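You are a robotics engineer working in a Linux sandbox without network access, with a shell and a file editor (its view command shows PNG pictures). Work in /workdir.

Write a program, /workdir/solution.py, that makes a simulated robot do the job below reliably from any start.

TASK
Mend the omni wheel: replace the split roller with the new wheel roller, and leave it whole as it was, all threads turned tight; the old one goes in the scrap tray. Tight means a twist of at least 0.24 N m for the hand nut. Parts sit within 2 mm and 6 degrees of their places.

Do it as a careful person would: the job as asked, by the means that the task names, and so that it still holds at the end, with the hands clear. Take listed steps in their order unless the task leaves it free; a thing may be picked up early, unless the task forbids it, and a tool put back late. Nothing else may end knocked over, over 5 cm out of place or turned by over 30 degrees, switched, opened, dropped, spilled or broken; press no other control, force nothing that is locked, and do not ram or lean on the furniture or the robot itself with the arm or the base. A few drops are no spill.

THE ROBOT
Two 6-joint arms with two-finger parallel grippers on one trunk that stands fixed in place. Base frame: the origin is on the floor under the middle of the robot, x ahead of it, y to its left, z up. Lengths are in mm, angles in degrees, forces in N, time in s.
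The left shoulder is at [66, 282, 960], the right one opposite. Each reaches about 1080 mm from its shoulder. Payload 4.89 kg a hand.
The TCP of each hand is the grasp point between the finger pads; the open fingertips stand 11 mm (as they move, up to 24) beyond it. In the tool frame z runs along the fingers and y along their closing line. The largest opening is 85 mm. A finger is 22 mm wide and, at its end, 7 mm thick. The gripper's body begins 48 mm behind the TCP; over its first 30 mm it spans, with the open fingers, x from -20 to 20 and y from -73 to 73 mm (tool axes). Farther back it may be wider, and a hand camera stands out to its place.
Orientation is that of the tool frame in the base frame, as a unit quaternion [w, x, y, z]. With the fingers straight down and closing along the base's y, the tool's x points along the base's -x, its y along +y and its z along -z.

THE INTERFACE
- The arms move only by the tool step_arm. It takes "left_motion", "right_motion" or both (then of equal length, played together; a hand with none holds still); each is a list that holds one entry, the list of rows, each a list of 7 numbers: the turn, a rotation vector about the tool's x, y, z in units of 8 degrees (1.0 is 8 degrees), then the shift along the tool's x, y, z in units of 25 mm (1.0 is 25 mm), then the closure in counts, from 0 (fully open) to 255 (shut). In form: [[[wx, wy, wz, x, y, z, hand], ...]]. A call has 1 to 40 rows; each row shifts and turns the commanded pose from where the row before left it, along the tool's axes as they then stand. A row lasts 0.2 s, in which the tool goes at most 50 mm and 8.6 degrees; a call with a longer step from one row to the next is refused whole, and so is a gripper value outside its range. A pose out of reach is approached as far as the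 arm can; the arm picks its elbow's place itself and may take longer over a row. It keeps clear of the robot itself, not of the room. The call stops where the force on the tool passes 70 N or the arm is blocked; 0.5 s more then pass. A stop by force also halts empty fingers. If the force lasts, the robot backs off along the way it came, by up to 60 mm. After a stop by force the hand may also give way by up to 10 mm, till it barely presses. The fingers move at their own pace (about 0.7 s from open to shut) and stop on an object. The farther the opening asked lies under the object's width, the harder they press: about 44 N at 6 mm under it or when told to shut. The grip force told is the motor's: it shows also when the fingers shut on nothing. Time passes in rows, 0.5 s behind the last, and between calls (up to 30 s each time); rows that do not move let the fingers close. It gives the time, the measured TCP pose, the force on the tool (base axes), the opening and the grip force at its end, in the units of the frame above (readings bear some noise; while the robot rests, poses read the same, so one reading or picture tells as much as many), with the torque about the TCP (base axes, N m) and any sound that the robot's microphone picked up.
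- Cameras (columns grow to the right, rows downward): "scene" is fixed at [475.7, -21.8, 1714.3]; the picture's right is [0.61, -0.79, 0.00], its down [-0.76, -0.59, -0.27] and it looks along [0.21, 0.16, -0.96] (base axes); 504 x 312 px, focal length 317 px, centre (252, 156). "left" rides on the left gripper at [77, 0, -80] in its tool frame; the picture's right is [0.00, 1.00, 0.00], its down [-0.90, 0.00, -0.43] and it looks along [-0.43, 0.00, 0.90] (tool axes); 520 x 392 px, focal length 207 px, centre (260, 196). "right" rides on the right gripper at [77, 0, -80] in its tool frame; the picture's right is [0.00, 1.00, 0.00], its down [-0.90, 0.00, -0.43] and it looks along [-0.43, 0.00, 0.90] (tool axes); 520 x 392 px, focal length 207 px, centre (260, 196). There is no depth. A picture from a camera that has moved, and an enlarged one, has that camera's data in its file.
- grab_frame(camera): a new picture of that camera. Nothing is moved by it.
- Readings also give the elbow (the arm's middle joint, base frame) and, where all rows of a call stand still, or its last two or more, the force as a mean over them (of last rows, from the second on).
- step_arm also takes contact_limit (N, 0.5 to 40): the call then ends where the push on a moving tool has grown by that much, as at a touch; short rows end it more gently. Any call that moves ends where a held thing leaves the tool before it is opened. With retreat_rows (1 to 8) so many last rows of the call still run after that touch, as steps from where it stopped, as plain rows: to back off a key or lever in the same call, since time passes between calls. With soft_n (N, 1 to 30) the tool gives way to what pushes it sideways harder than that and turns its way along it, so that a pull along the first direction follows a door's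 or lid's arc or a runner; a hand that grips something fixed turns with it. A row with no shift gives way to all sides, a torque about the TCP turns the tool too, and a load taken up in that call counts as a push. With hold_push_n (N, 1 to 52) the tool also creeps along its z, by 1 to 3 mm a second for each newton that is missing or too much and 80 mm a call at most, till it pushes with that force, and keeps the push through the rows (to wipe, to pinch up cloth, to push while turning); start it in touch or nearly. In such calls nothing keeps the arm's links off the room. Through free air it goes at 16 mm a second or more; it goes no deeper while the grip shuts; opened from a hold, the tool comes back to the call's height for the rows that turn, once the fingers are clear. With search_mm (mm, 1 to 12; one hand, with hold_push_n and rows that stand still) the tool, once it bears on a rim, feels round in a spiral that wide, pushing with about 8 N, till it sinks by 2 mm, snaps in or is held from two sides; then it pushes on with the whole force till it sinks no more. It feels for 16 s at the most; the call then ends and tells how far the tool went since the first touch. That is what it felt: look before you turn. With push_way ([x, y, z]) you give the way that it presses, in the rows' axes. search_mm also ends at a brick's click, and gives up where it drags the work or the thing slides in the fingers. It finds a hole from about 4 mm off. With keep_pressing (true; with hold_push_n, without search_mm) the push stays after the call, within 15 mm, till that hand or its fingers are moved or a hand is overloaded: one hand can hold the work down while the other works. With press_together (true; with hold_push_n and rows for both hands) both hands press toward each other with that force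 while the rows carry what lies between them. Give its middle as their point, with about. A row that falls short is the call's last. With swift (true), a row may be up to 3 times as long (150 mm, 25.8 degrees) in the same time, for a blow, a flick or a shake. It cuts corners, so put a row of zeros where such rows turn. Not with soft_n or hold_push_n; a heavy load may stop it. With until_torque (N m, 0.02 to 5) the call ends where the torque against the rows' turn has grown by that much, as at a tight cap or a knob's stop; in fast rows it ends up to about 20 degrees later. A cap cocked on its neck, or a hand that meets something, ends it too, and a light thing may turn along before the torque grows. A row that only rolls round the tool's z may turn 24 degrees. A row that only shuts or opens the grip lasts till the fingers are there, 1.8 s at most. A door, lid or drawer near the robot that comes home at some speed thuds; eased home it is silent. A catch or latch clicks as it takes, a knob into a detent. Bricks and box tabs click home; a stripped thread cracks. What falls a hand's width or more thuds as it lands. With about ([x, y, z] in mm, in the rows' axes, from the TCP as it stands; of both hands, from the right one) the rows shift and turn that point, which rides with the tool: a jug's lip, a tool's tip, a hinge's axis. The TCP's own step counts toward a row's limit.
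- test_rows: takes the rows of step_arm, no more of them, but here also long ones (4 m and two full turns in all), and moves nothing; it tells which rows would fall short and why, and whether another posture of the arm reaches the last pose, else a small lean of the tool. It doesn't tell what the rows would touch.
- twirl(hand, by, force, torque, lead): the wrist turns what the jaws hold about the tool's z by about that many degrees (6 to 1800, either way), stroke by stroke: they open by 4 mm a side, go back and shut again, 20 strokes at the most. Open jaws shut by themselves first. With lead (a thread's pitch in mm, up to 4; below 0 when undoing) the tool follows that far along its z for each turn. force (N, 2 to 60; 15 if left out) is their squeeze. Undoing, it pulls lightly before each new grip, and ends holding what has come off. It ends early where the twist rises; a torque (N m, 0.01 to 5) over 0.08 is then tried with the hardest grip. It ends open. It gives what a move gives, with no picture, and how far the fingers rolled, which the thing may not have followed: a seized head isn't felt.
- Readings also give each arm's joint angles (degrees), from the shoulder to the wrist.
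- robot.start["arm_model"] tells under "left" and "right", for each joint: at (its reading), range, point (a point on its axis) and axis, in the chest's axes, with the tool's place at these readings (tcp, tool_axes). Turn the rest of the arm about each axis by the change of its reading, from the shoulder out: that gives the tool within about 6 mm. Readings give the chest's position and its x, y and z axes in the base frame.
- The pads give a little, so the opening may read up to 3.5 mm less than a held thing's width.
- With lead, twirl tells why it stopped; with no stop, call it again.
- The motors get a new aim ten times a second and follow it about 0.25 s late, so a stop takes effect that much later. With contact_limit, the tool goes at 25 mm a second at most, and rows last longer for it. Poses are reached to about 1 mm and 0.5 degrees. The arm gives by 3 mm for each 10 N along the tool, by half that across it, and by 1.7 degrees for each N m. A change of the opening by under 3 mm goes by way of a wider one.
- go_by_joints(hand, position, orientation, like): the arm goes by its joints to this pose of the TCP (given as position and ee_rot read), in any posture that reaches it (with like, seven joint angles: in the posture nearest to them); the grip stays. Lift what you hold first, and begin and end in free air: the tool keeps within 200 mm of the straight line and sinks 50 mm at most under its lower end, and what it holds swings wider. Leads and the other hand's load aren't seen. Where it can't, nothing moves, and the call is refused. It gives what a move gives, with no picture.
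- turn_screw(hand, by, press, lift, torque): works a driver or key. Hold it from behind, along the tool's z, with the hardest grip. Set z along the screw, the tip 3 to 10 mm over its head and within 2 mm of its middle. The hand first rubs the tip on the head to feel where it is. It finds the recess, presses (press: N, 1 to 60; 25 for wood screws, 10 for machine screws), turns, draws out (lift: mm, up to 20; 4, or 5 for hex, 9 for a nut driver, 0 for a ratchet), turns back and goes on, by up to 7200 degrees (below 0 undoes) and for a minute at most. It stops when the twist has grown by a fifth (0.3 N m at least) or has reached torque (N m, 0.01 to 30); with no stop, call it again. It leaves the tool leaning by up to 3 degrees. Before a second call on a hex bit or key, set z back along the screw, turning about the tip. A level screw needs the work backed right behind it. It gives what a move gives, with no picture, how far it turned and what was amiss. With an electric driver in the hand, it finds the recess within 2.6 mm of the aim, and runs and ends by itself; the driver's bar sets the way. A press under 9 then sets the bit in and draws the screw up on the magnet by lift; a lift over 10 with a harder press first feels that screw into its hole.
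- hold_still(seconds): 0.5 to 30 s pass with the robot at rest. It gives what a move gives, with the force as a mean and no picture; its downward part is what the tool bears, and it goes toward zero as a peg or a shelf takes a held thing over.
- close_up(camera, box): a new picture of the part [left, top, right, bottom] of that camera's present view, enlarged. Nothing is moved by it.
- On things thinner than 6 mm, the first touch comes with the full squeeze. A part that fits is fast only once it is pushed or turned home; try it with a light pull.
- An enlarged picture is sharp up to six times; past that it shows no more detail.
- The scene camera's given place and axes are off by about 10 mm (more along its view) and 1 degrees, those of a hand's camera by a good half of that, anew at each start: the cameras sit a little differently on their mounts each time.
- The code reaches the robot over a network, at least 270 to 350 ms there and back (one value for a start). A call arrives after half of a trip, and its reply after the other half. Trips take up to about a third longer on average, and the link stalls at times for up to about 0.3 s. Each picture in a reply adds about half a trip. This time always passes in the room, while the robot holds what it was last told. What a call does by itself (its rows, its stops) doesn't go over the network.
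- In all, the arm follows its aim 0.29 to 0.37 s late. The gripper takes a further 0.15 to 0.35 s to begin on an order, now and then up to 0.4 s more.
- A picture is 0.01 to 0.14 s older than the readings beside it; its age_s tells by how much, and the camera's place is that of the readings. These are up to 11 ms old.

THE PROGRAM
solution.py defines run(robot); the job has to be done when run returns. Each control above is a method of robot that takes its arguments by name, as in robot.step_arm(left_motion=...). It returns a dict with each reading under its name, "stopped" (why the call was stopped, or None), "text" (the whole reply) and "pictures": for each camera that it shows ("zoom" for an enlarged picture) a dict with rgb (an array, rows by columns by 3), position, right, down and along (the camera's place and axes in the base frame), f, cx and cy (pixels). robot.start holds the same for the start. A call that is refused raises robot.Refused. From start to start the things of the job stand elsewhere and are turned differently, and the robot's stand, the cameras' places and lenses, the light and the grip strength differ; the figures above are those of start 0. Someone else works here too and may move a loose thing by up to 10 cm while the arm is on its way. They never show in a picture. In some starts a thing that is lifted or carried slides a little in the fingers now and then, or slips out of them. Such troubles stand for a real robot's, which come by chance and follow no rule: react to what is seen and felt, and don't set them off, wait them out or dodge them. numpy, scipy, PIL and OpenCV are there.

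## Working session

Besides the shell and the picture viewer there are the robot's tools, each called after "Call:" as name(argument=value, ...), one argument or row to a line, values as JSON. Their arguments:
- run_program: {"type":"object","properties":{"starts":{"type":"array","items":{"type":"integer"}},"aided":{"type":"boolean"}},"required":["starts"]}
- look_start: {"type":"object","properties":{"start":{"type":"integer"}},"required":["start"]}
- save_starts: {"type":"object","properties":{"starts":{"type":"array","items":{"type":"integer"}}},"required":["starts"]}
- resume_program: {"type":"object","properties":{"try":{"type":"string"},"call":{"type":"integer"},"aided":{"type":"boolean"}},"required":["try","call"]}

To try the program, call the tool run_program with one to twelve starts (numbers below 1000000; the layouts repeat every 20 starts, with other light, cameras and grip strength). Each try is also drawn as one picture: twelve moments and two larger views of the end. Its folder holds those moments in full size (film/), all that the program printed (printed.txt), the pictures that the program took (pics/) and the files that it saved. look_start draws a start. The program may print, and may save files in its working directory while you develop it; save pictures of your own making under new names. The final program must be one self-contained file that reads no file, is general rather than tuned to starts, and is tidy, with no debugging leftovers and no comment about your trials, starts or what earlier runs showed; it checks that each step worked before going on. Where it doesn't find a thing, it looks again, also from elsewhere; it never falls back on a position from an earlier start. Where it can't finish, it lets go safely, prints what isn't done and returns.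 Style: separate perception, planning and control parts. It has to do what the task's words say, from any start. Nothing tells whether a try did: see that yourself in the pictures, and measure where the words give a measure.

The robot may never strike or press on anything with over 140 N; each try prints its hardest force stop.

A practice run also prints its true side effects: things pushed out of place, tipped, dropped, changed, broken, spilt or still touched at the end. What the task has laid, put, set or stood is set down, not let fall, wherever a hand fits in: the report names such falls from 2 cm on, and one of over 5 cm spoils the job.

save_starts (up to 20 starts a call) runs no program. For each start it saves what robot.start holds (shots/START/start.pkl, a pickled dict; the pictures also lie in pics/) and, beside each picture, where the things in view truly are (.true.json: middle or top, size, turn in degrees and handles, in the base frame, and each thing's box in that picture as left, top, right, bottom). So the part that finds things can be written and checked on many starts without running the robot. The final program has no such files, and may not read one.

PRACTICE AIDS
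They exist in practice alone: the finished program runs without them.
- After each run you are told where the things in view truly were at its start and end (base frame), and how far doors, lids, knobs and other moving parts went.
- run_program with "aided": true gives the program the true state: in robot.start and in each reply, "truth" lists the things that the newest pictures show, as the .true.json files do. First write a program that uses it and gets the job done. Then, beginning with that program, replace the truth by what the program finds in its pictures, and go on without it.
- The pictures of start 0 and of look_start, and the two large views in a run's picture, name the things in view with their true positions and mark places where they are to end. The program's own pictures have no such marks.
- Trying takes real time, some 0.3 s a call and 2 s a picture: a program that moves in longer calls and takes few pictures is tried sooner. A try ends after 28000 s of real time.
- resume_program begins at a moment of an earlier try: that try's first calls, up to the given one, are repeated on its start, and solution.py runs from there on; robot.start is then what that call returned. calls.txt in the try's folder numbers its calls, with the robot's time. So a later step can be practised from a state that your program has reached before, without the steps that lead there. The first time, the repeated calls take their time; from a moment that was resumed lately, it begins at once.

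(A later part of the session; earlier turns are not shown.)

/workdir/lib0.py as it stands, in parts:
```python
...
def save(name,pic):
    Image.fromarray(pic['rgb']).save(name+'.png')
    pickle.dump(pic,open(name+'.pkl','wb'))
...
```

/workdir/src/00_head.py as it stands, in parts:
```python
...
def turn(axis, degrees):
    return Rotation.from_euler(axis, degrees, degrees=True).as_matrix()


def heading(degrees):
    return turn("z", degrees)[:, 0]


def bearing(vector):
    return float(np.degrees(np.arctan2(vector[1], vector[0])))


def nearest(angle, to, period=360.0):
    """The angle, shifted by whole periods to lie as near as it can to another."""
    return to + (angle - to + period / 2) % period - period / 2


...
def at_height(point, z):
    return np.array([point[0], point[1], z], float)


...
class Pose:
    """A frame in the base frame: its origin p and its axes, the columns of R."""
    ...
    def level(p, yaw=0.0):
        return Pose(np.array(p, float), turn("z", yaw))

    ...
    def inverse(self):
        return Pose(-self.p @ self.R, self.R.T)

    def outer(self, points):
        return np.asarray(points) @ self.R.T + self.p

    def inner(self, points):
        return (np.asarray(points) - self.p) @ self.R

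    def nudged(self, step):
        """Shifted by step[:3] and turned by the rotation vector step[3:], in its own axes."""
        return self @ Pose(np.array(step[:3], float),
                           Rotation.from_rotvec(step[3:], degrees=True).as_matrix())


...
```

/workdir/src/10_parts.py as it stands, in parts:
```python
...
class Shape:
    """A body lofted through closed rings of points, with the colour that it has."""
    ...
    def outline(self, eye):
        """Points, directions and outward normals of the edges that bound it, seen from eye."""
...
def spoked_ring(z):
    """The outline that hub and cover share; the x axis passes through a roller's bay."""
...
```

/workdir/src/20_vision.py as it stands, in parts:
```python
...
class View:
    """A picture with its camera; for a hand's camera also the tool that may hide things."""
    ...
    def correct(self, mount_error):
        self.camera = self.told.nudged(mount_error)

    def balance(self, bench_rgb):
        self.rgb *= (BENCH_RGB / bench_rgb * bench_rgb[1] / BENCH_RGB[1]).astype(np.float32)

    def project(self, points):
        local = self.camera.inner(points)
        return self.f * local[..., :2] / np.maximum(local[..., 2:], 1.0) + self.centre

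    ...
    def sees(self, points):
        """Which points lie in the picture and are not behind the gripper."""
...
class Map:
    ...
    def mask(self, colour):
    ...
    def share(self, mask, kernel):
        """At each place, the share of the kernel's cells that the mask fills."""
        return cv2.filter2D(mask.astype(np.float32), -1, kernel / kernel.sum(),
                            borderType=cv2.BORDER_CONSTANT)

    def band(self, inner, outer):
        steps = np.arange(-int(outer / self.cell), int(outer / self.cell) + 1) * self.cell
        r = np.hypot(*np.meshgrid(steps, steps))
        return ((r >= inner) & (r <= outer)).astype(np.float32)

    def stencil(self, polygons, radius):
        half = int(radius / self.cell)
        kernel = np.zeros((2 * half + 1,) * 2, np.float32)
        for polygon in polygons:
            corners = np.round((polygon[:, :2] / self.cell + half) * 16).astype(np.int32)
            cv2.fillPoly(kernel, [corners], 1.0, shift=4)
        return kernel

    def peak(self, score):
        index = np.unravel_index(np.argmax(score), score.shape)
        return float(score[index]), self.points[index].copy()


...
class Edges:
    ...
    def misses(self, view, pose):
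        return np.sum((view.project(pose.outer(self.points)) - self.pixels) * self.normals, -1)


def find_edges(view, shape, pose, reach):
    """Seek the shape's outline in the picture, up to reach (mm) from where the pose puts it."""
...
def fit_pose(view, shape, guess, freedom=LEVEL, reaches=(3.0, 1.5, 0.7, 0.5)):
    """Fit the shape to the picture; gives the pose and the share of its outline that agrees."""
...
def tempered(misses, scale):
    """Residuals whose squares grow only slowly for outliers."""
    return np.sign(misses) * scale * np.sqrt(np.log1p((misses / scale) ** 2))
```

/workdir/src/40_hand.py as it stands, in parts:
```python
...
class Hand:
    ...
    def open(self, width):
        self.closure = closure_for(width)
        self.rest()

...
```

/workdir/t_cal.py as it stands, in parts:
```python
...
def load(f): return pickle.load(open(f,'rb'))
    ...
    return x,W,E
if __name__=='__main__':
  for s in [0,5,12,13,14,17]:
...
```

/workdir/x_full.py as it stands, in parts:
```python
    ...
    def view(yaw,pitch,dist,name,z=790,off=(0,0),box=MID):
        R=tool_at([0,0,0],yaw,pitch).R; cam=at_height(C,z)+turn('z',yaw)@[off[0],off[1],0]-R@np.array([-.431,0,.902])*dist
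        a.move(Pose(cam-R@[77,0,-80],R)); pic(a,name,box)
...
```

Call:
run_program(
  starts=[1,4,2],
  aided=true,
)

```text
start 1: the program ran to its end; ended at 104 s after 62 calls; force stops 0; side effects: omni nut is still touched; picture: runs/017_start1/film.png
truly, at the start (base frame, mm): wheel roller middle [642.0, -30.0, 764.0], turned -45.0 degrees; wheel roller middle [686.0, -48.0, 764.0], turned 0.0 degrees; wheel roller middle [730.0, -30.0, 764.0], turned 45.0 degrees; wheel roller middle [748.0, 14.0, 764.0], turned 90.0 degrees; wheel roller middle [730.0, 58.0, 764.0], turned 135.0 degrees; wheel roller middle [686.0, 76.0, 764.0], turned 180.0 degrees; wheel roller middle [642.0, 58.0, 764.0], turned -135.0 degrees; wheel roller middle [827.0, 3.0, 757.0], turned -120.0 degrees; wheel cover middle [686.0, 14.0, 776.0], turned -135.0 degrees; drive sprocket middle [686.0, 14.0, 793.0], turned -135.0 degrees; hand nut middle [686.0, 14.0, 808.0], turned -135.0 degrees; hub cap middle [686.0, 14.0, 824.0], turned -135.0 degrees; split roller middle [624.0, 14.0, 764.0], turned -90.0 degrees; omni scrap top [595.0, -122.0, 744.0], turned -169.0 degrees; wheel leaflet middle [866.0, -207.0, 873.0], turned -144.0 degrees; wheel hub middle [686.0, 14.0, 789.0], turned -135.0 degrees
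truly, at the end (base frame, mm): wheel roller middle [639.0, -27.0, 765.0], turned -48.0 degrees; wheel roller middle [683.0, -47.0, 765.0], turned -3.0 degrees; wheel roller middle [727.0, -32.0, 765.0], turned 42.0 degrees; wheel roller middle [747.0, 11.0, 765.0], turned 87.0 degrees; wheel roller middle [732.0, 55.0, 765.0], turned 132.0 degrees; wheel roller middle [689.0, 76.0, 765.0], turned 177.0 degrees; wheel roller middle [644.0, 61.0, 765.0], turned -138.0 degrees; wheel roller middle [827.0, 3.0, 757.0], turned -120.0 degrees; wheel cover middle [686.0, 14.0, 777.0], turned -138.0 degrees; drive sprocket middle [686.0, 14.0, 794.0], turned -141.0 degrees; hand nut middle [686.0, 14.0, 809.0], turned -172.0 degrees; hub cap middle [686.0, 14.0, 825.0], turned -138.0 degrees; split roller middle [624.0, 18.0, 765.0], turned -93.0 degrees; omni scrap top [595.0, -122.0, 744.0], turned -169.0 degrees; wheel hub middle [686.0, 14.0, 790.0], turned -138.0 degrees; roller cradle middle [828.0, 3.0, 749.0], turned -120.0 degrees
7.0 hub -138.0
tight 47.6 yaw -29.8 Tz 0.27 Fz -2.5 z 824.5 nut -157.0 hub -138.0
tight 48.9 yaw -33.1 Tz 0.17 Fz -3.1 z 824.5 nut -157.0 hub -137.0
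tight 50.3 yaw -36.1 Tz 0.35 Fz -1.0 z 824.6 nut -158.0 hub -138.0
tight 51.8 yaw -38.5 Tz 0.52 Fz -0.1 z 824.7 nut -158.0 hub -138.0
   rest 53.6 yaw -38.8 Tz 0.41 Fz -0.9 z 824.8 nut -159.0 hub -138.0
tight 56.0 yaw -41.4 Tz 0.58 Fz -0.2 z 824.8 nut -161.0 hub -138.0
tight 57.4 yaw -44.0 Tz 0.68 Fz -0.6 z 824.8 nut -162.0 hub -138.0
tight 58.7 yaw -47.1 Tz 0.81 Fz 0.4 z 824.7 nut -164.0 hub -139.0
tight 60.1 yaw -49.9 Tz 0.78 Fz -0.6 z 824.8 nut -166.0 hub -139.0
tight 61.5 yaw -53.1 Tz 0.67 Fz -0.1 z 824.6 nut -166.0 hub -138.0
tight 62.9 yaw -56.5 Tz 0.63 Fz -0.8 z 824.4 nut -166.0 hub -138.0
   rest 64.7 yaw -56.7 Tz 0.44 Fz 0.2 z 824.4 nut -166.0 hub -138.0
tight 66.1 yaw -59.7 Tz 0.55 Fz -0.3 z 824.4 nut -167.0 hub -138.0
tight 67.5 yaw -62.7 Tz 0.43 Fz -0.3 z 824.4 nut -167.0 hub -138.0
tight 68.9 yaw -65.7 Tz 0.37 Fz 0.4 z 824.4 nut -167.0 hub -138.0
tight 71.2 yaw -69.0 Tz 0.29 Fz 0.7 z 824.5 nut -167.0 hub -138.0
tight 72.6 yaw -72.2 Tz 0.13 Fz 0.4 z 824.6 nut -167.0 hub -137.0
tight 74.0 yaw -74.9 Tz 0.28 Fz 0.0 z 824.7 nut -167.0 hub -138.0
   rest 75.8 yaw -74.9 Tz 0.27 Fz 1.0 z 824.8 nut -167.0 hub -138.0
tight 77.2 yaw -77.6 Tz 0.46 Fz 0.1 z 824.8 nut -168.0 hub -138.0
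tight 78.6 yaw -80.4 Tz 0.72 Fz 0.4 z 824.9 nut -168.0 hub -139.0
tight 80.0 yaw -82.8 Tz 0.85 Fz 0.3 z 824.9 nut -169.0 hub -139.0
tight 81.4 yaw -86.3 Tz 0.68 Fz -0.3 z 824.9 nut -169.0 hub -138.0
tight 82.9 yaw -89.6 Tz 0.61 Fz -0.5 z 824.9 nut -169.0 hub -138.0
tight 84.3 yaw -92.6 Tz 0.53 Fz -0.6 z 824.9 nut -170.0 hub -138.0
   rest 86.1 yaw -92.6 Tz 0.49 Fz -1.0 z 825.2 nut -170.0 hub -138.0
tight 87.5 yaw -95.6 Tz 0.43 Fz 0.1 z 825.0 nut -170.0 hub -138.0
tight 89.0 yaw -98.7 Tz 0.38 Fz -1.4 z 825.0 nut -170.0 hub -138.0
tight 90.4 yaw -102.0 Tz 0.32 Fz -0.3 z 825.1 nut -170.0 hub -138.0
tight 91.8 yaw -105.3 Tz 0.17 Fz -0.6 z 825.2 nut -169.0 hub -137.0
tight 93.2 yaw -107.9 Tz 0.35 Fz -0.2 z 825.3 nut -170.0 hub -138.0
tight 94.6 yaw -110.5 Tz 0.49 Fz -0.1 z 825.5 nut -170.0 hub -138.0
   rest 96.4 yaw -110.7 Tz 0.44 Fz 0.1 z 825.5 nut -170.0 hub -138.0
tight 98.7 yaw -113.2 Tz 0.69 Fz 0.0 z 825.6 nut -171.0 hub -138.0
tight 101.0 yaw -116.2 Tz 0.77 Fz 0.5 z 825.4 nut -172.0 hub -139.0
tight 102.5 yaw -119.2 Tz 0.65 Fz 2.5 z 825.3 nut -172.0 hub -138.0
tight 104.0 yaw -122.7 Tz 0.59 Fz 0.5 z 825.0 nut -172.0 hub -138.0

start 4: the program ran to its end; ended at 54 s after 23 calls; force stops 0; side effects: omni nut is still touched; picture: runs/017_start4/film.png
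truly, at the start (base frame, mm): wheel roller middle [607.0, 6.0, 764.0], turned -45.0 degrees; wheel roller middle [651.0, -13.0, 764.0], turned 0.0 degrees; wheel roller middle [694.0, 6.0, 764.0], turned 45.0 degrees; wheel roller middle [713.0, 49.0, 764.0], turned 90.0 degrees; wheel roller middle [694.0, 93.0, 764.0], turned 135.0 degrees; wheel roller middle [651.0, 111.0, 764.0], turned 180.0 degrees; wheel roller middle [607.0, 93.0, 764.0], turned -135.0 degrees; wheel roller middle [809.0, 108.0, 757.0], turned -142.0 degrees; wheel cover middle [651.0, 49.0, 776.0], turned -135.0 degrees; drive sprocket middle [651.0, 49.0, 793.0], turned -135.0 degrees; hand nut middle [651.0, 49.0, 808.0], turned -135.0 degrees; hub cap middle [651.0, 49.0, 824.0], turned -135.0 degrees; split roller middle [589.0, 49.0, 764.0], turned -90.0 degrees; omni scrap top [469.0, -17.0, 744.0], turned -108.0 degrees; scrap tray middle [469.0, -17.0, 753.0], turned -108.0 degrees; wheel hub middle [651.0, 49.0, 789.0], turned -135.0 degrees
truly, at the end (base frame, mm): wheel roller middle [608.0, 4.0, 764.0], turned -42.0 degrees; wheel roller middle [653.0, -12.0, 764.0], turned 3.0 degrees; wheel roller middle [696.0, 8.0, 764.0], turned 48.0 degrees; wheel roller middle [712.0, 52.0, 764.0], turned 93.0 degrees; wheel roller middle [692.0, 95.0, 764.0], turned 138.0 degrees; wheel roller middle [648.0, 112.0, 764.0], turned -177.0 degrees; wheel roller middle [605.0, 91.0, 764.0], turned -132.0 degrees; wheel roller middle [809.0, 108.0, 757.0], turned -142.0 degrees; wheel cover middle [651.0, 50.0, 776.0], turned -132.0 degrees; drive sprocket middle [651.0, 50.0, 793.0], turned -132.0 degrees; hand nut middle [651.0, 49.0, 808.0], turned -147.0 degrees; hub cap middle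 [651.0, 49.0, 824.0], turned -132.0 degrees; split roller middle [588.0, 47.0, 764.0], turned -87.0 degrees; omni scrap top [469.0, -17.0, 744.0], turned -108.0 degrees; wheel hub middle [651.0, 49.0, 789.0], turned -132.0 degrees; roller cradle middle [809.0, 107.0, 749.0], turned -142.0 degrees
{'name': 'hand nut', 'centre': [651.0, 49.0, 808.0], 'size': [36.0, 36.0, 14.0], 'yaw': -135.0, 'tilt': 0, 'foot_top_z': [801.0, 815.0]}
free 11.2 yaw 60.3 Tz -0.04 Fz 0.6 z 825.6 nut -75.0 hub -133.0
   STOP left 30.2 the twist at the wrist rose to the torque asked for
twirl 30.2 yaw -43.3 Tz -0.04 Fz 0.1 z 824.4 nut -161.0 hub -135.0 fingers rolled: 79.0 stopped: the twist at the wrist rose to the torque asked for
ean force: [0.13, 0.01, 0.16]
right_ft_torque: [0.03, -0.05, -0.01]
right_width: 85.0
right_gripper_force: 0.0
right_joint angles: [10.7, 3.5, 0.0, 104.6, 108.1, 90.0, 10.7]
right_elbow: [85.4, -407.8, 1382.1]
chest position: [0.1, 0.0, 960.0]
chest axes: [[1.0, 0.0, 0.0], [0.0, 1.0, 0.0], [0.0, 0.0, 1.0]]
fingers rolled: 79.0
strokes: 3
stopped: the twist at the wrist rose to the torque asked for
tight 33.5 yaw -45.0 Tz 0.04 Fz -0.1 z 824.5 nut -163.0 hub -136.0
tight 34.9 yaw -46.5 Tz 0.37 Fz -0.8 z 824.5 nut -164.0 hub -138.0
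tight 36.4 yaw -47.8 Tz 0.75 Fz -0.1 z 824.5 nut -165.0 hub -138.0
undo 37.8 yaw -47.1 Tz 0.1 Fz -0.5 z 824.5 nut -164.0 hub -137.0
undo 39.2 yaw -45.2 Tz 0.0 Fz -0.3 z 824.5 nut -163.0 hub -136.0
undo 40.7 yaw -43.4 Tz -0.09 Fz 0.2 z 824.5 nut -161.0 hub -134.0
undo 42.1 yaw -41.7 Tz -0.26 Fz -0.1 z 824.5 nut -159.0 hub -133.0
undo 43.6 yaw -40.0 Tz -0.37 Fz 0.0 z 824.4 nut -159.0 hub -132.0
undo 45.0 yaw -38.2 Tz -0.48 Fz -0.8 z 824.4 nut -158.0 hub -132.0
undo 46.4 yaw -36.4 Tz -0.53 Fz -0.5 z 824.3 nut -158.0 hub -132.0
undo 47.9 yaw -34.3 Tz -0.62 Fz 0.0 z 824.3 nut -155.0 hub -132.0
undo 49.3 yaw -32.1 Tz -0.54 Fz 0.5 z 824.3 nut -153.0 hub -132.0
undo 50.8 yaw -30.2 Tz -0.42 Fz 0.0 z 824.3 nut -151.0 hub -132.0
undo 52.2 yaw -27.8 Tz -0.37 Fz 0.7 z 824.3 nut -149.0 hub -132.0
undo 53.7 yaw -26.0 Tz -0.33 Fz 0.6 z 824.3 nut -147.0 hub -132.0

start 2: the program ran to its end; ended at 49 s after 20 calls; force stops 0; side effects: omni nut is still touched; picture: runs/017_start2/film.png
truly, at the start (base frame, mm): wheel roller middle [536.0, 6.0, 764.0], turned -45.0 degrees; wheel roller middle [580.0, -13.0, 764.0], turned 0.0 degrees; wheel roller middle [624.0, 6.0, 764.0], turned 45.0 degrees; wheel roller middle [642.0, 49.0, 764.0], turned 90.0 degrees; wheel roller middle [624.0, 93.0, 764.0], turned 135.0 degrees; wheel roller middle [580.0, 111.0, 764.0], turned 180.0 degrees; wheel roller middle [536.0, 93.0, 764.0], turned -135.0 degrees; wheel roller middle [622.0, 220.0, 757.0], turned -170.0 degrees; wheel cover middle [580.0, 49.0, 776.0], turned -135.0 degrees; drive sprocket middle [580.0, 49.0, 793.0], turned -135.0 degrees; hand nut middle [580.0, 49.0, 808.0], turned -135.0 degrees; hub cap middle [580.0, 49.0, 824.0], turned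 -135.0 degrees; split roller middle [518.0, 49.0, 764.0], turned -90.0 degrees; omni scrap top [491.0, -120.0, 744.0], turned -149.0 degrees; roller cradle middle [622.0, 219.0, 749.0], turned -170.0 degrees; wheel hub middle [580.0, 49.0, 789.0], turned -135.0 degrees
truly, at the end (base frame, mm): wheel roller middle [536.0, 7.0, 765.0], turned -46.0 degrees; wheel roller middle [579.0, -12.0, 765.0], turned -1.0 degrees; wheel roller middle [623.0, 5.0, 765.0], turned 44.0 degrees; wheel roller middle [642.0, 49.0, 765.0], turned 89.0 degrees; wheel roller middle [624.0, 93.0, 765.0], turned 134.0 degrees; wheel roller middle [581.0, 112.0, 765.0], turned 179.0 degrees; wheel roller middle [536.0, 94.0, 765.0], turned -136.0 degrees; wheel roller middle [622.0, 220.0, 757.0], turned -170.0 degrees; wheel cover middle [580.0, 50.0, 777.0], turned -136.0 degrees; drive sprocket middle [580.0, 50.0, 794.0], turned -136.0 degrees; hand nut middle [580.0, 50.0, 809.0], turned -136.0 degrees; hub cap middle [580.0, 50.0, 825.0], turned -136.0 degrees; split roller middle [518.0, 50.0, 765.0], turned -91.0 degrees; omni scrap top [491.0, -120.0, 744.0], turned -149.0 degrees; wheel hub middle [580.0, 50.0, 789.0], turned -136.0 degrees; roller cradle middle [622.0, 219.0, 749.0], turned -170.0 degrees
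{'name': 'hand nut', 'centre': [580.0, 49.0, 808.0], 'size': [36.0, 36.0, 14.0], 'yaw': -135.0, 'tilt': 0, 'foot_top_z': [801.0, 815.0]}
free 10.2 yaw 70.0 Tz -0.05 Fz 0.6 z 826.1 nut -65.0 hub -133.0
seat 2 0.3 19.6 yaw -9.4 Tz 0.17 Fz 0.2 z 825.7 nut -144.0 hub -137.0
tight 21.1 yaw -10.8 Tz 0.23 Fz -0.5 z 825.7 nut -146.0 hub -137.0
tight 22.4 yaw -12.4 Tz 0.26 Fz 0.2 z 825.7 nut -147.0 hub -137.0
free 25.2 yaw 56.9 Tz -0.04 Fz -0.4 z 826.0 nut -78.0 hub -133.0
   STOP left 30.0 stopped in row 19 (left hand): the torque grew by the amount asked; the commanded pose is now the measured one
seat 4 0.3 30.0 yaw -13.7 Tz -0.05 Fz 1.2 z 825.7 nut -149.0 hub -136.0 stopped in row 19 (left hand): the torque grew by the amount asked; the commanded pose is now the measured one
tight 31.3 yaw -14.6 Tz 0.25 Fz -0.2 z 825.7 nut -150.0 hub -137.0
tight 32.7 yaw -16.0 Tz 0.33 Fz -1.1 z 825.7 nut -151.0 hub -138.0
free 35.4 yaw 53.0 Tz -0.07 Fz 0.1 z 826.0 nut -82.0 hub -133.0
   STOP left 38.2 stopped in row 10 (left hand): the torque grew by the amount asked; the commanded pose is now the measured one
seat 8 0.15 38.2 yaw -8.1 Tz -0.25 Fz 0.5 z 825.7 nut -143.0 hub -133.0 stopped in row 10 (left hand): the torque grew by the amount asked; the commanded pose is now the measured one
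tight 39.5 yaw -8.9 Tz 0.08 Fz 0.1 z 825.7 nut -144.0 hub -134.0
tight 40.8 yaw -10.4 Tz 0.04 Fz 1.0 z 825.7 nut -145.0 hub -135.0
free 43.6 yaw 59.4 Tz -0.08 Fz 0.5 z 826.0 nut -76.0 hub -133.0
   STOP left 45.4 stopped in row 6 (left hand): the torque grew by the amount asked; the commanded pose is now the measured one
seat 22 0.12 45.4 yaw -14.9 Tz -0.06 Fz -1.0 z 824.8 nut -135.0 hub -133.0 stopped in row 6 (left hand): the torque grew by the amount asked; the commanded pose is now the measured one
tight 47.7 yaw -13.7 Tz 0.01 Fz -0.1 z 825.7 nut -135.0 hub -135.0
tight 49.0 yaw -15.1 Tz -0.02 Fz 0.7 z 825.5 nut -136.0 hub -136.0
```

```bash
cd /workdir; head -22 runs/017_start1/printed.txt | cut -c1-130
```

```text
{'name': 'hand nut', 'centre': [686.0, 14.0, 808.0], 'size': [36.0, 36.0, 14.0], 'yaw': -135.0, 'tilt': 0, 'foot_top_z': [801.0, 8
undo 11.3 yaw 2.0 Tz -0.02 Fz -1.3 z 825.9 nut -133.0 hub -133.0
undo 13.7 yaw 4.0 Tz -0.05 Fz -0.6 z 826.0 nut -131.0 hub -133.0
undo 15.2 yaw 5.9 Tz -0.05 Fz 2.5 z 825.9 nut -129.0 hub -133.0
undo 16.6 yaw 7.8 Tz -0.06 Fz 0.2 z 825.4 nut -127.0 hub -133.0
undo 18.1 yaw 10.0 Tz -0.07 Fz 0.0 z 825.3 nut -125.0 hub -133.0
undo 19.5 yaw 11.9 Tz -0.04 Fz 0.2 z 825.4 nut -123.0 hub -133.0
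undo 20.9 yaw 14.1 Tz 0.0 Fz 3.2 z 825.3 nut -121.0 hub -133.0
undo 22.3 yaw 15.9 Tz -0.04 Fz 0.9 z 825.3 nut -119.0 hub -133.0
undo 23.7 yaw 18.1 Tz 0.0 Fz -0.2 z 825.3 nut -117.0 hub -133.0
undo 25.2 yaw 20.1 Tz -0.06 Fz -0.1 z 825.4 nut -115.0 hub -133.0
free 26.9 yaw 50.3 Tz -0.01 Fz 0.7 z 825.4 nut -85.0 hub -133.0
   STOP left 31.0 stopped in row 15 (left hand): the torque grew by the amount asked; the commanded pose is now the measured one
seat 31.0 yaw -3.7 Tz 0.0 Fz 0.9 z 825.2 nut -139.0 hub -136.0 stopped in row 15 (left hand): the torque grew by the amount asked;
tight 32.5 yaw -6.2 Tz 0.18 Fz -0.2 z 825.2 nut -141.0 hub -137.0
tight 33.9 yaw -9.1 Tz 0.23 Fz 1.1 z 825.1 nut -144.0 hub -137.0
tight 36.2 yaw -12.0 Tz 0.19 Fz -0.7 z 825.1 nut -147.0 hub -137.0
tight 37.6 yaw -14.7 Tz 0.36 Fz -2.4 z 825.1 nut -150.0 hub -138.0
tight 39.0 yaw -17.6 Tz 0.37 Fz -2.9 z 825.2 nut -153.0 hub -138.0
tight 40.4 yaw -20.5 Tz 0.45 Fz 0.1 z 825.2 nut -156.0 hub -138.0
   rest 42.3 yaw -20.9 Tz 0.31 Fz -0.3 z 825.2 nut -156.0 hub -138.0
tight 43.7 yaw -23.7 Tz 0.44 Fz 0.4 z 824.9 nut -156.0 hub -138.0
```

```bash
cd /workdir
cat > pk.py <<'E'
import sys,pickle,numpy as np,cv2
from PIL import Image
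d,cols,sc=sys.argv[1],int(sys.argv[2]),float(sys.argv[3]); ims=[]
for n in sys.argv[4:]:
    p=pickle.load(open(f'{d}/{n}.pkl','rb')); im=cv2.resize(p['rgb'],(int(520*sc),int(390*sc)),interpolation=cv2.INTER_AREA)
    cv2.putText(im,n,(4,14),0,.5,(255,255,0),1); ims.append(im)
while len(ims)%cols: ims.append(ims[0]*0)
Image.fromarray(np.vstack([np.hstack(ims[i:i+cols]) for i in range(0,len(ims),cols)])).save('v/a.png')
E
ls runs/016_start1/*.pkl | xargs -n1 basename | tr '\n' ' '; python pk.py runs/016_start1 4 0.75 s0 v1 v3 cap_hover cap_grip cap2_hover nut_grip nut2_hover spr_grip spr2_hover cov_grip cov2_hover hub old_hover new_hover new_over; python -c "
import pickle
for n in ['v1','cap_hover']:
    p=pickle.load(open('runs/016_start1/'+n+'.pkl','rb')); print(p['rgb'].shape,p['f'],p['cx'],p['cy'])"
```

```text
G.pkl cap2_grip.pkl cap2_hover.pkl cap2_over.pkl cap2_up.pkl cap_grip.pkl cap_hover.pkl cap_up.pkl cov2_grip.pkl cov2_hover.pkl cov2_over.pkl cov2_up.pkl cov_grip.pkl cov_hover.pkl cov_up.pkl end.pkl hub.pkl new_done.pkl new_grip.pkl new_hover.pkl new_in.pkl new_over.pkl new_up.pkl nut2_grip.pkl nut2_hover.pkl nut2_over.pkl nut2_up.pkl nut_grip.pkl nut_hover.pkl nut_on.pkl nut_turn.pkl nut_up.pkl old_grip.pkl old_hover.pkl old_up.pkl s0.pkl spr2_grip.pkl spr2_hover.pkl spr2_over.pkl spr2_up.pkl spr_grip.pkl spr_hover.pkl spr_up.pkl v0.pkl v1.pkl v2.pkl v3.pkl v4.pkl v5.pkl v6.pkl (392, 520, 3) 414.8 260.0 252.0
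(392, 520, 3) 619.8 260.0 199.0
```

View /workdir/v/a.png

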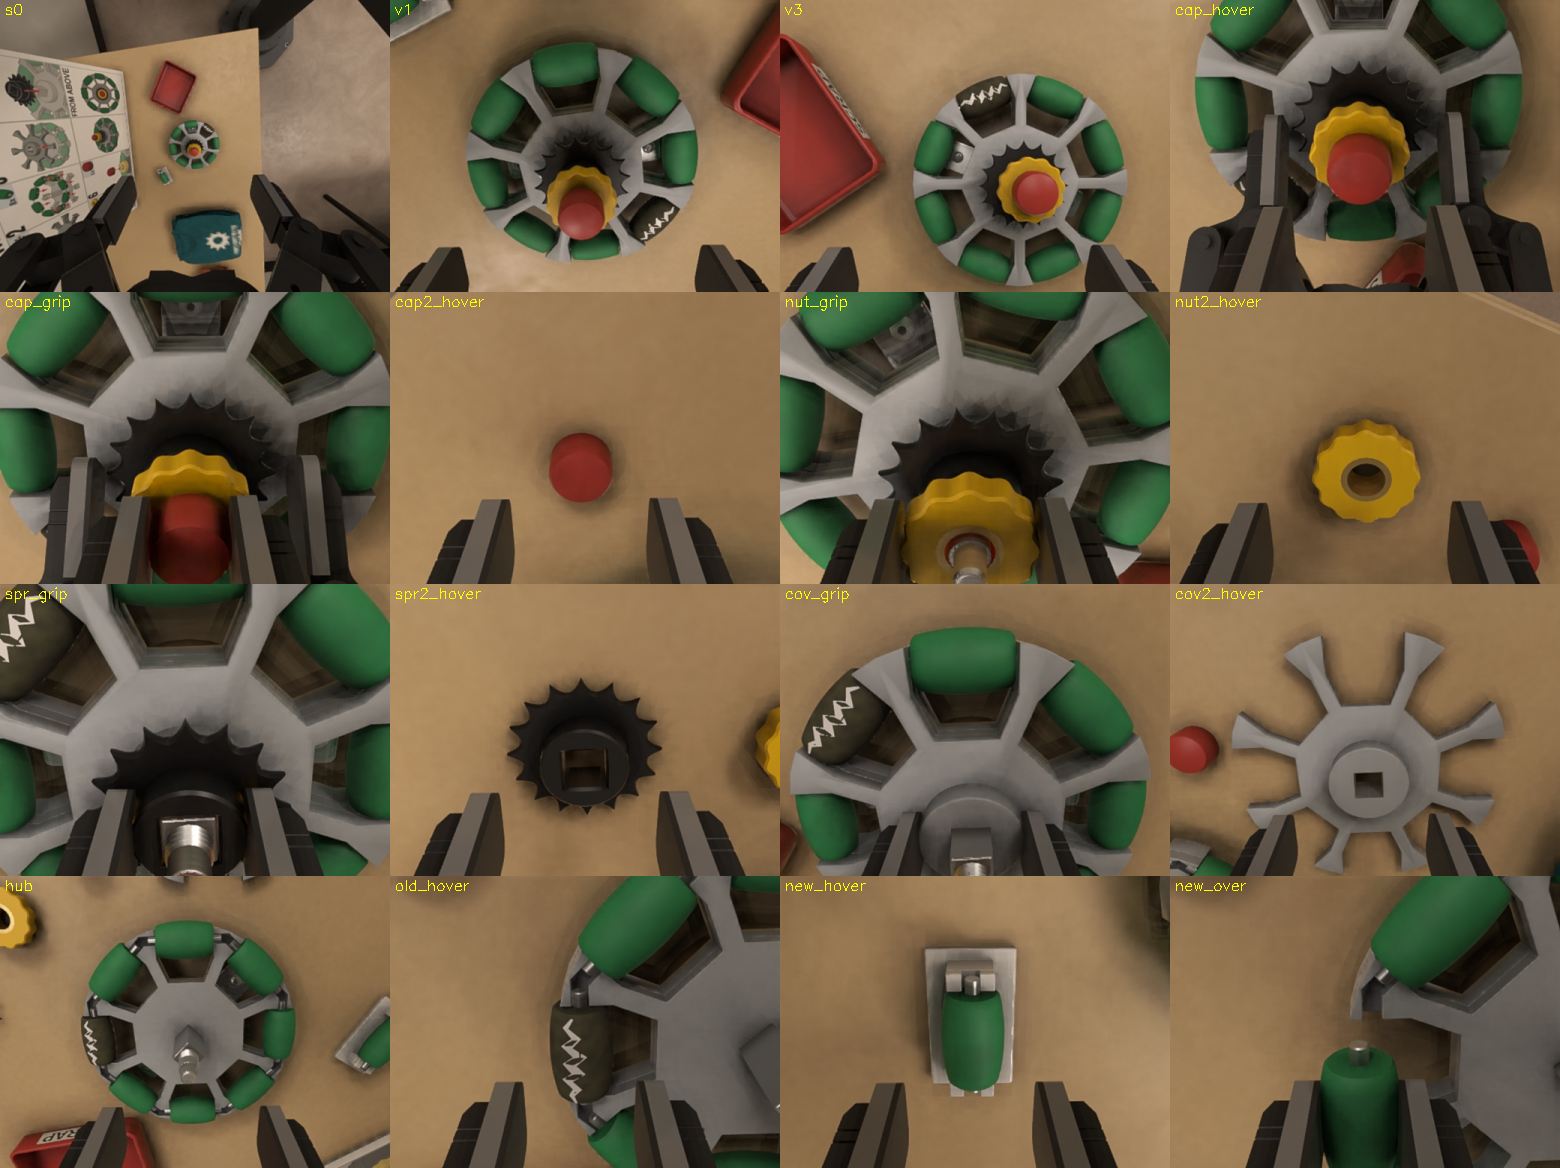

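```bash
cd /workdir && cat > t_lib.py <<'E'
import sys,pickle,time,glob,os
from PIL import Image
exec(''.join(open(f).read() for f in sorted(glob.glob('src/[0-3]*.py'))))
np.set_printoptions(suppress=True,precision=2,linewidth=200)
def load(f): return pickle.load(open(f,'rb'))
def V(f):
    p=load(f); v=View(p,Pose(*p['tool']),p['width']) if 'tool' in p else View(p); v.truth=p.get('truth'); return v
def draw(view,items,sc=2,reach=.5):
    im=cv2.resize(np.clip(view.rgb,0,255).astype(np.uint8),None,fx=sc,fy=sc,interpolation=cv2.INTER_CUBIC)
    for shape,pose in items:
        e=find_edges(view,shape,pose,reach); ms=e.misses(view,pose)
        pts=shape.outline(pose.inner(view.camera.p))[0]; pts=pose.outer(pts); pts=pts[view.sees(pts)]
        for u in view.project(pts): cv2.circle(im,tuple(np.round((u+.5)*sc-.5).astype(int)),1,(0,0,255),-1)
        for u,m in zip(e.pixels,ms): cv2.circle(im,tuple(np.round((u+.5)*sc-.5).astype(int)),1,(0,255,255) if abs(m)<1 else (255,0,255),-1)
    return im
def save(ims,cols=2,f='v/a.png'):
    h=max(i.shape[0] for i in ims); w=max(i.shape[1] for i in ims)
    ims=[np.pad(i,((0,h-i.shape[0]),(0,w-i.shape[1]),(0,0))) for i in ims]
    while len(ims)%cols: ims.append(ims[0]*0)
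    Image.fromarray(np.vstack([np.hstack(ims[i:i+cols]) for i in range(0,len(ims),cols)])).save(f)
E
cat > t_dim.py <<'E'
exec(open('t_lib.py').read())
def bench_colour(view,c):
    m=Map(view,at_height(c,740),110,3); r=np.linalg.norm(m.points-at_height(c,740),axis=-1)
    return np.median(m.rgb[m.seen&(r>85)&(r<105)],axis=0)
def coarse(view,c):
    m=Map(view,at_height(c,772),100,1.0); g=m.mask('green'); best=(-9,)
    grey=m.mask('grey')
    for yaw in range(0,45,3):
        k=m.stencil([spoked_ring(0)@turn('z',yaw).T],72)*m.band(40,72)
        s,q=m.peak(m.share(grey,k)+m.share(g,m.band(52,72)*(1-k)))
        if s>best[0]: best=(s,q,yaw)
    return Pose.level(at_height(best[1],767),best[2])
def cover(P):
    xo,hg,xg,xi,hi,ro,th=P
    c=np.array([(xo,-hg),(xg,-hg),(xi,-hi),(xi,hi),(xg,hg),(xo,hg),*(ro*heading(a)[:2] for a in (18.5,22.5,26.5)),(turn('z',45)@[xo,-hg,0])[:2]])
    bay=np.concatenate([np.linspace(a,b,n,endpoint=False) for a,b,n in zip(c,c[1:],[9,8,12,8,9,3,3,3,3])])
    r=lambda z: np.concatenate([np.column_stack([bay,np.full(len(bay),z)])@turn('z',45*k).T for k in range(8)])
    return Shape('grey',[r(0),r(th)],True)
SETS=[('runs/016_start1/',7,(685.9,14.1)),('runs/016_start4/',7,(650.5,49.5))]
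D=[]
for d,n,c in SETS:
    vs=[V(f'{d}v{i}.pkl') for i in range(n)]; bc=bench_colour(vs[0],c)
    for v in vs: v.balance(bc)
    D.append((vs,c,bc))
def calib(vs,c,shape,fix):
    ps=[fit_pose(v,shape,coarse(v,c),ANY_HEIGHT)[0] for v in vs]
    E=[find_edges(v,shape,Pose.level(p.p,nearest(p.yaw,0,45)),.6) for v,p in zip(vs,ps)]
    w0=Pose.level([*c,767],0); x=np.zeros(10)
    def st(x):
        for v in vs: v.correct(x[:6])
        return w0.nudged([*x[6:9],0,0,x[9]])
    def res(x):
        w=st(x); return np.concatenate([tempered(e.misses(v,w),.5) for v,e in zip(vs,E)]+[x/np.array([30]*6+([.001]*4 if fix else [30]*4))])
    for r in (1.5,.6,.5,None):
        x=least_squares(res,x,max_nfev=25).x; w=st(x)
        if r: E=[find_edges(v,shape,w,r) for v in vs]
    return x,w,E
if __name__=='__main__':
  for vs,c,bc in D:
    for fix in (0,1):
        x,w,E=calib(vs,c,COVER_RIM,fix); print(x,[round(float(np.median(abs(e.misses(v,w)))),2) for v,e in zip(vs,E)])
        for v in vs: v.correct(np.zeros(6)) if not fix else 0
    im=np.full((40*22,45*22,3),255,np.uint8)
    for k,(v,e) in enumerate(zip(vs,E)):
        ray=np.column_stack([(e.pixels-v.centre)/v.f,np.ones(len(e.pixels))])@v.camera.R.T
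        P=w.inner(v.camera.p+ray*((775-v.camera.p[2])/ray[:,2])[:,None])
        for p in P:
            q=turn('z',nearest(bearing(p),0,45)-bearing(p))@p; 
            cv2.circle(im,(int((q[0]-30)*22),int((35-abs(q[1]))*22)),2,[(255,0,0),(0,150,0),(0,200,0),(0,0,255),(0,100,0),(100,200,0),(200,0,200)][k],-1)
    pts=spoked_ring(0); cv2.polylines(im,[np.array([((p[0]-30)*22,(35-p[1])*22) for p in pts],np.int32)],True,(0,0,0),1)
    D[D.index((vs,c,bc))]=(vs,c,bc); globals().setdefault('ims',[]).append(im[100:800])
  save(ims,2)
E
python t_dim.py
```

```text
[ 0.54 -0.08  2.04 -0.69  0.32  0.52  0.48 -0.61 -1.63  0.02] [0.24, 0.24, 0.29, 0.27, 0.34, 0.24, 0.41]
[ 1.23  0.46  1.05 -0.84  0.11  0.42  0.   -0.   -0.    0.  ] [0.24, 0.57, 1.29, 1.6, 1.64, 1.19, 0.21]
[ 0.94  3.96  3.58  0.24  0.17  0.33 -0.85  0.52 -1.03  0.08] [0.18, 0.25, 0.22, 0.18, 0.25, 0.25, 0.23]
[ 0.84  7.35  1.12  1.01  0.19  0.64 -0.    0.    0.   -0.  ] [0.3, 1.49, 0.98, 0.72, 1.04, 1.23, 0.66]
```

View /workdir/v/a.png

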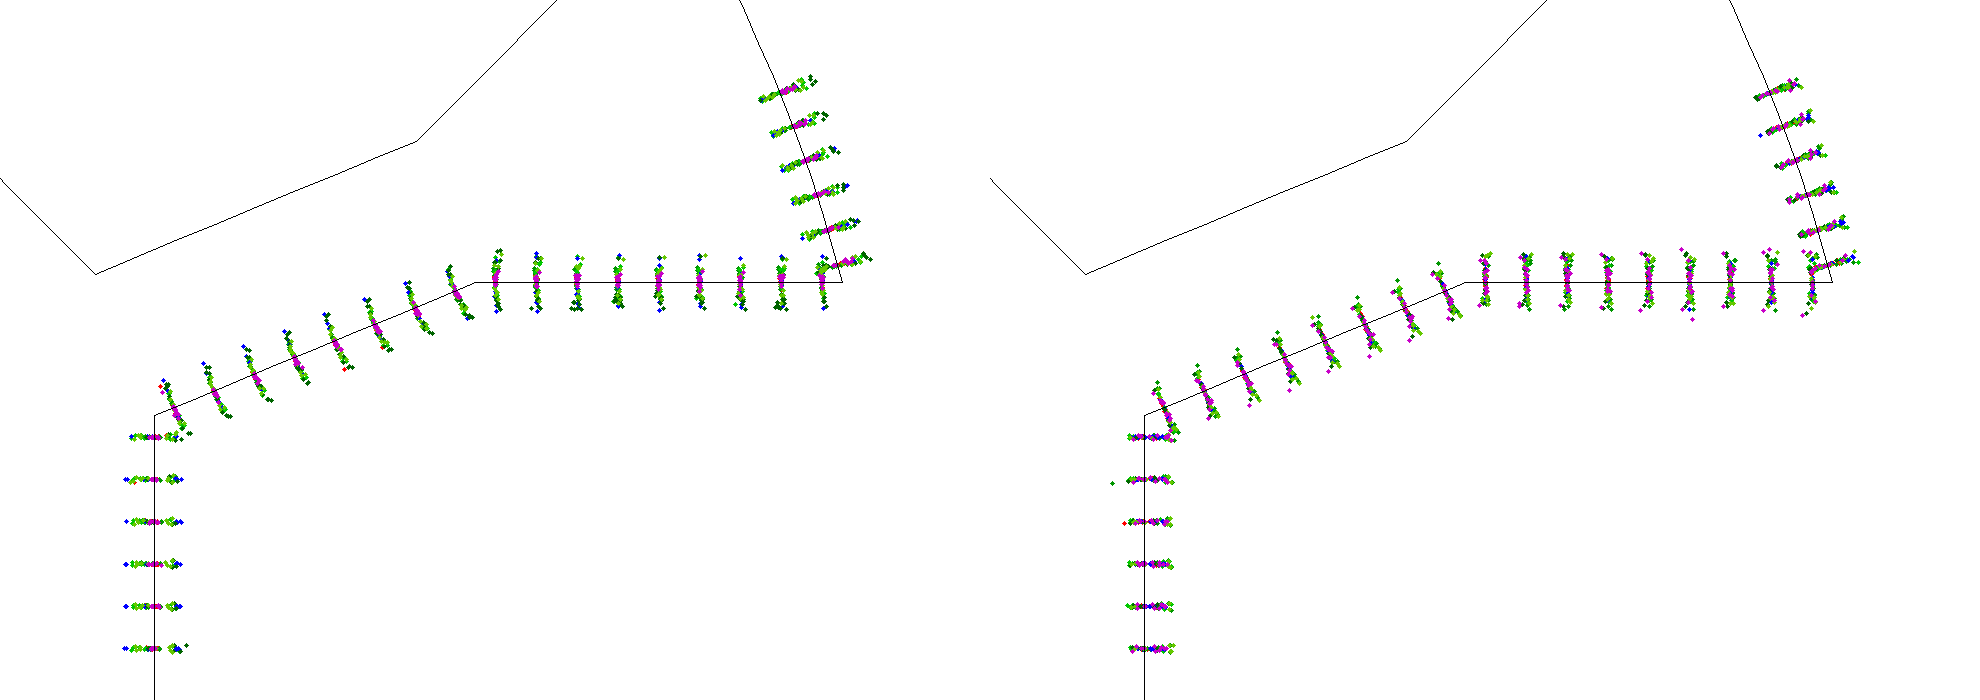

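```bash
cd /workdir && cat > t2.py <<'E'
exec(open('t_dim.py').read().split("if __name__")[0])
for (d,n,c),(vs,_,bc) in zip(SETS,D):
    x,w,E=calib(vs,c,COVER_RIM,0); print(x,w.p)
    for nm in [f'v{i}' for i in range(7)]+['cap_hover','cap_grip','nut_hover','nut_grip','nut_turn','spr_hover','spr_grip','cov_hover','cov_grip','nut_on','end']:
        if not os.path.exists(d+nm+'.pkl'): continue
        v=V(d+nm+'.pkl'); v.balance(bc); rel=v.tool.inverse()@v.told; v.correct(x[:6])
        p,q=fit_pose(v,COVER_RIM,w,ANY_HEIGHT)
        print(f'{nm:10}',rel.p,Rotation.from_matrix(rel.R).as_euler('zxz',degrees=True),'tool',v.tool.p,round(bearing(v.tool.R[:,1])-90),'wheel',p.p,round(p.yaw,2),round(q,2),load(d+nm+'.pkl')['age_s'])
E
python t2.py
```

```text
[ 0.54 -0.08  2.04 -0.69  0.32  0.52  0.48 -0.61 -1.63  0.02] [686.38  13.49 765.37]
v0         [ 77.83   0.1  -80.37] [180.    25.46 -89.88] tool [657.  -33.7 916.5] -233 wheel [686.25  13.22 765.59] -0.0 0.91 0.127
v1         [ 77.54   0.8  -80.61] [179.12  25.37 -89.2 ] tool [685.5  13.8 869.7] -233 wheel [686.34  13.44 765.38] 0.04 0.92 0.11
v2         [ 77.01  -0.79 -80.14] [-179.94   25.5   -90.15] tool [686.8  14.  870. ] 37 wheel [686.42  13.55 765.58] 0.02 0.93 0.137
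v3         [ 76.16  -0.46 -80.21] [179.94  25.49 -89.92] tool [697.  -24.9 877.8] -22 wheel [686.25  13.3  765.59] 0.02 0.96 0.118
v4         [ 76.18   0.02 -80.23] [-179.82   25.48  -90.24] tool [687.8  14.6 871.1] -53 wheel [686.49  13.6  765.58] 0.04 0.92 0.137
v5         [ 76.9    0.74 -80.1 ] [179.9   25.43 -90.01] tool [685.6  15.2 869.4] -143 wheel [686.5   13.55 765.6 ] 0.01 0.93 0.137
v6         [ 77.3    0.78 -79.77] [179.78  25.58 -89.75] tool [690.1  79.7 912.5] -143 wheel [686.47  14.29 765.95] 0.05 0.92 0.12
cap_hover  [ 76.67   1.04 -79.61] [-179.99   25.47  -89.96] tool [685.8  14.1 882.7] -135 wheel [686.42  13.35 765.34] 0.04 0.67 0.129
cap_grip   [ 76.75   0.8  -80.12] [-179.7    25.41  -90.24] tool [686.3  14.4 840.3] -135 wheel [686.55  13.46 765.34] 0.11 0.51 0.118
nut_hover  [ 77.09   0.6  -79.75] [-179.77   25.4   -90.28] tool [684.5  14.  866.8] -165 wheel [686.52  13.41 765.17] 0.01 0.83 0.127
nut_grip   [ 77.12   0.59 -80.07] [179.95  25.39 -90.03] tool [685.7  13.9 826.4] -165 wheel [686.39  13.56 765.06] 0.08 0.58 0.131
nut_turn   [ 77.85   0.24 -79.9 ] [-179.94   25.48  -90.01] tool [685.7  14.5 828. ] -225 wheel [686.72  13.65 765.59] 1.91 0.59 0.113
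spr_hover  [ 75.98  -0.44 -79.43] [179.98  25.58 -90.01] tool [681.4  13.7 854.4] -45 wheel [686.3   13.39 765.22] 1.83 0.87 0.109
spr_grip   [ 76.07  -0.04 -80.08] [-179.94   25.48  -90.1 ] tool [685.7  14.1 813.8] -45 wheel [686.15  13.23 764.91] 1.73 0.69 0.123
cov_hover  [ 76.34  -0.28 -79.79] [-179.82   25.57  -90.11] tool [685.8  13.  841. ] -45 wheel [686.19  13.38 765.6 ] 1.81 0.94 0.137
cov_grip   [ 76.13  -0.47 -79.97] [-179.9    25.58  -90.08] tool [686.3  13.7 797.8] -45 wheel [685.91  13.3  765.14] 1.78 0.85 0.121
nut_on     [ 77.27  -0.62 -79.92] [-179.96   25.56  -90.07] tool [685.7  13.9 816.4] 54 wheel [686.23  13.66 765.18] -0.39 0.63 0.112
end        [ 75.92  -0.51 -80.27] [179.91  25.47 -89.97] tool [688.3  16.3 869.3] -23 wheel [686.41  13.67 765.64] -1.58 0.9 0.125
[ 0.94  3.96  3.58  0.24  0.17  0.33 -0.85  0.52 -1.03  0.08] [649.65  50.02 765.97]
v0         [ 75.83  -0.02 -80.07] [-179.8    25.39  -90.06] tool [626.2   0.4 917.5] -231 wheel [649.58  50.01 765.92] 0.08 0.92 0.037
v1         [ 76.21   0.27 -79.91] [179.84  25.57 -89.85] tool [651.5  49.7 869.2] -231 wheel [649.74  49.94 766.05] 0.08 0.92 0.027
v2         [ 77.25   0.85 -80.25] [-179.97   25.5   -90.06] tool [650.3  48.2 870.6] 39 wheel [649.73  50.05 765.94] 0.05 0.94 0.036
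v3         [ 77.68   0.3  -79.78] [179.93  25.42 -89.97] tool [664.4  11.7 877.9] -21 wheel [649.7   50.1  765.99] 0.06 0.96 0.02
v4         [ 77.72  -0.31 -80.13] [-179.9    25.36  -89.97] tool [650.4  49.1 871.2] -51 wheel [649.58  49.94 765.87] 0.08 0.94 0.038
v5         [ 76.98  -0.6  -80.15] [179.73  25.51 -89.74] tool [651.1  49.1 869. ] -141 wheel [649.77  49.99 766.14] 0.08 0.94 0.044
v6         [ 76.72  -1.05 -79.56] [179.76  25.72 -89.73] tool [654.3 114.7 911.1] -141 wheel [649.6   50.24 766.16] 0.09 0.91 0.03
cap_hover  [ 76.56  -1.04 -80.08] [-179.93   25.5   -90.14] tool [650.5  48.6 882. ] -135 wheel [649.65  49.99 765.99] 0.11 0.72 0.037
cap_grip   [ 76.9   -0.99 -80.07] [179.89  25.57 -89.96] tool [650.5  49.  840. ] -135 wheel [649.76  49.73 765.82] 0.11 0.51 0.023
nut_hover  [ 76.16  -0.4  -79.85] [179.98  25.52 -89.92] tool [650.   48.9 866.6] -165 wheel [649.82  49.89 765.91] 0.15 0.69 0.022
nut_grip   [ 75.84  -0.66 -80.09] [179.75  25.49 -89.8 ] tool [650.7  49.2 827.7] -165 wheel [649.37  49.6  765.86] 0.27 0.56 0.041
```

```bash
cd /workdir && cat > t2.py <<'E'
exec(open('t_lib.py').read())
s,c=np.sin(np.radians(25.5)),np.cos(np.radians(25.5))
MOUNT=Pose(np.array([77.,0,-80]),np.column_stack([[0,1,0],[-c,0,-s],[-s,0,c]]))
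for d in ['runs/016_start1/','runs/016_start4/','runs/015_start1/']:
  O=[]
  for f in sorted(glob.glob(d+'*.pkl'),key=os.path.getmtime):
    if f.endswith('G.pkl'): continue
    v=V(f); t=v.told@MOUNT.inverse()
    O.append([*(v.tool.p-t.p),*Rotation.from_matrix(v.tool.R@t.R.T).as_rotvec(degrees=True),*v.tool.p])
  O=np.array(O); print(d,len(O),np.median(O,0)[:6],O.std(0)[:6],1.48*np.median(abs(O-np.median(O,0)),0)[:6])
  if len(O)>30: print(O[abs(O[:,6]-686)+abs(O[:,7]-14)>90])
E
python t2.py
```

```text
runs/016_start1/ 49 [-0.48  0.75 -0.04 -0.01  0.03 -0.01] [0.21 0.19 0.26 0.05 0.08 0.05] [0.17 0.18 0.23 0.05 0.07 0.06]
[[ -0.73   0.94   0.39  -0.01   0.05   0.08 828.2    3.8  820.7 ]
 [ -0.66   0.88  -0.13   0.06   0.09  -0.02 826.8    2.9  778.4 ]
 [ -0.2    0.5   -0.58   0.07   0.01  -0.02 829.3    3.5  885.3 ]
 [ -0.19   0.8   -0.2   -0.02   0.11  -0.04 699.2  171.8  812.9 ]
 [ -0.68   0.56  -0.2   -0.06   0.04  -0.03 700.8  174.2  773.4 ]
 [ -0.07   0.86   0.2   -0.01   0.13  -0.04 701.5  173.5  871.7 ]
 [ -0.62   0.3   -0.25  -0.01   0.05   0.07 516.7   31.1  809.9 ]
 [ -0.38   0.95  -0.26  -0.03   0.05  -0.04 521.    30.   768.2 ]
 [ -0.59   0.91  -0.13   0.     0.02   0.06 521.1   32.9  868.6 ]
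 [ -0.73   0.84   0.05   0.03   0.16  -0.04 567.4   88.1  806.9 ]
 [ -0.5    0.76  -0.04  -0.01  -0.06  -0.05 570.2   90.2  766.4 ]
 [ -0.58   0.61  -0.18  -0.03  -0.04  -0.03 568.3   88.4  861.3 ]
 [ -0.45   0.7    0.28  -0.02   0.1   -0.09 625.4  127.3  808.2 ]
 [ -0.41   0.72  -0.05   0.01  -0.03   0.05 626.5  124.3  768.6 ]
 [ -0.13   0.51  -0.48  -0.01   0.03   0.04 627.7  122.6  863.5 ]]
runs/016_start4/ 13 [ 0.83 -0.55  0.   -0.01 -0.02  0.01] [0.24 0.14 0.12 0.08 0.06 0.06] [0.2  0.09 0.12 0.11 0.05 0.07]
runs/015_start1/ 14 [-0.43  0.67  0.02 -0.01  0.03 -0.04] [0.44 0.73 0.28 0.06 0.31 3.96] [0.11 0.17 0.14 0.07 0.04 0.07]
```

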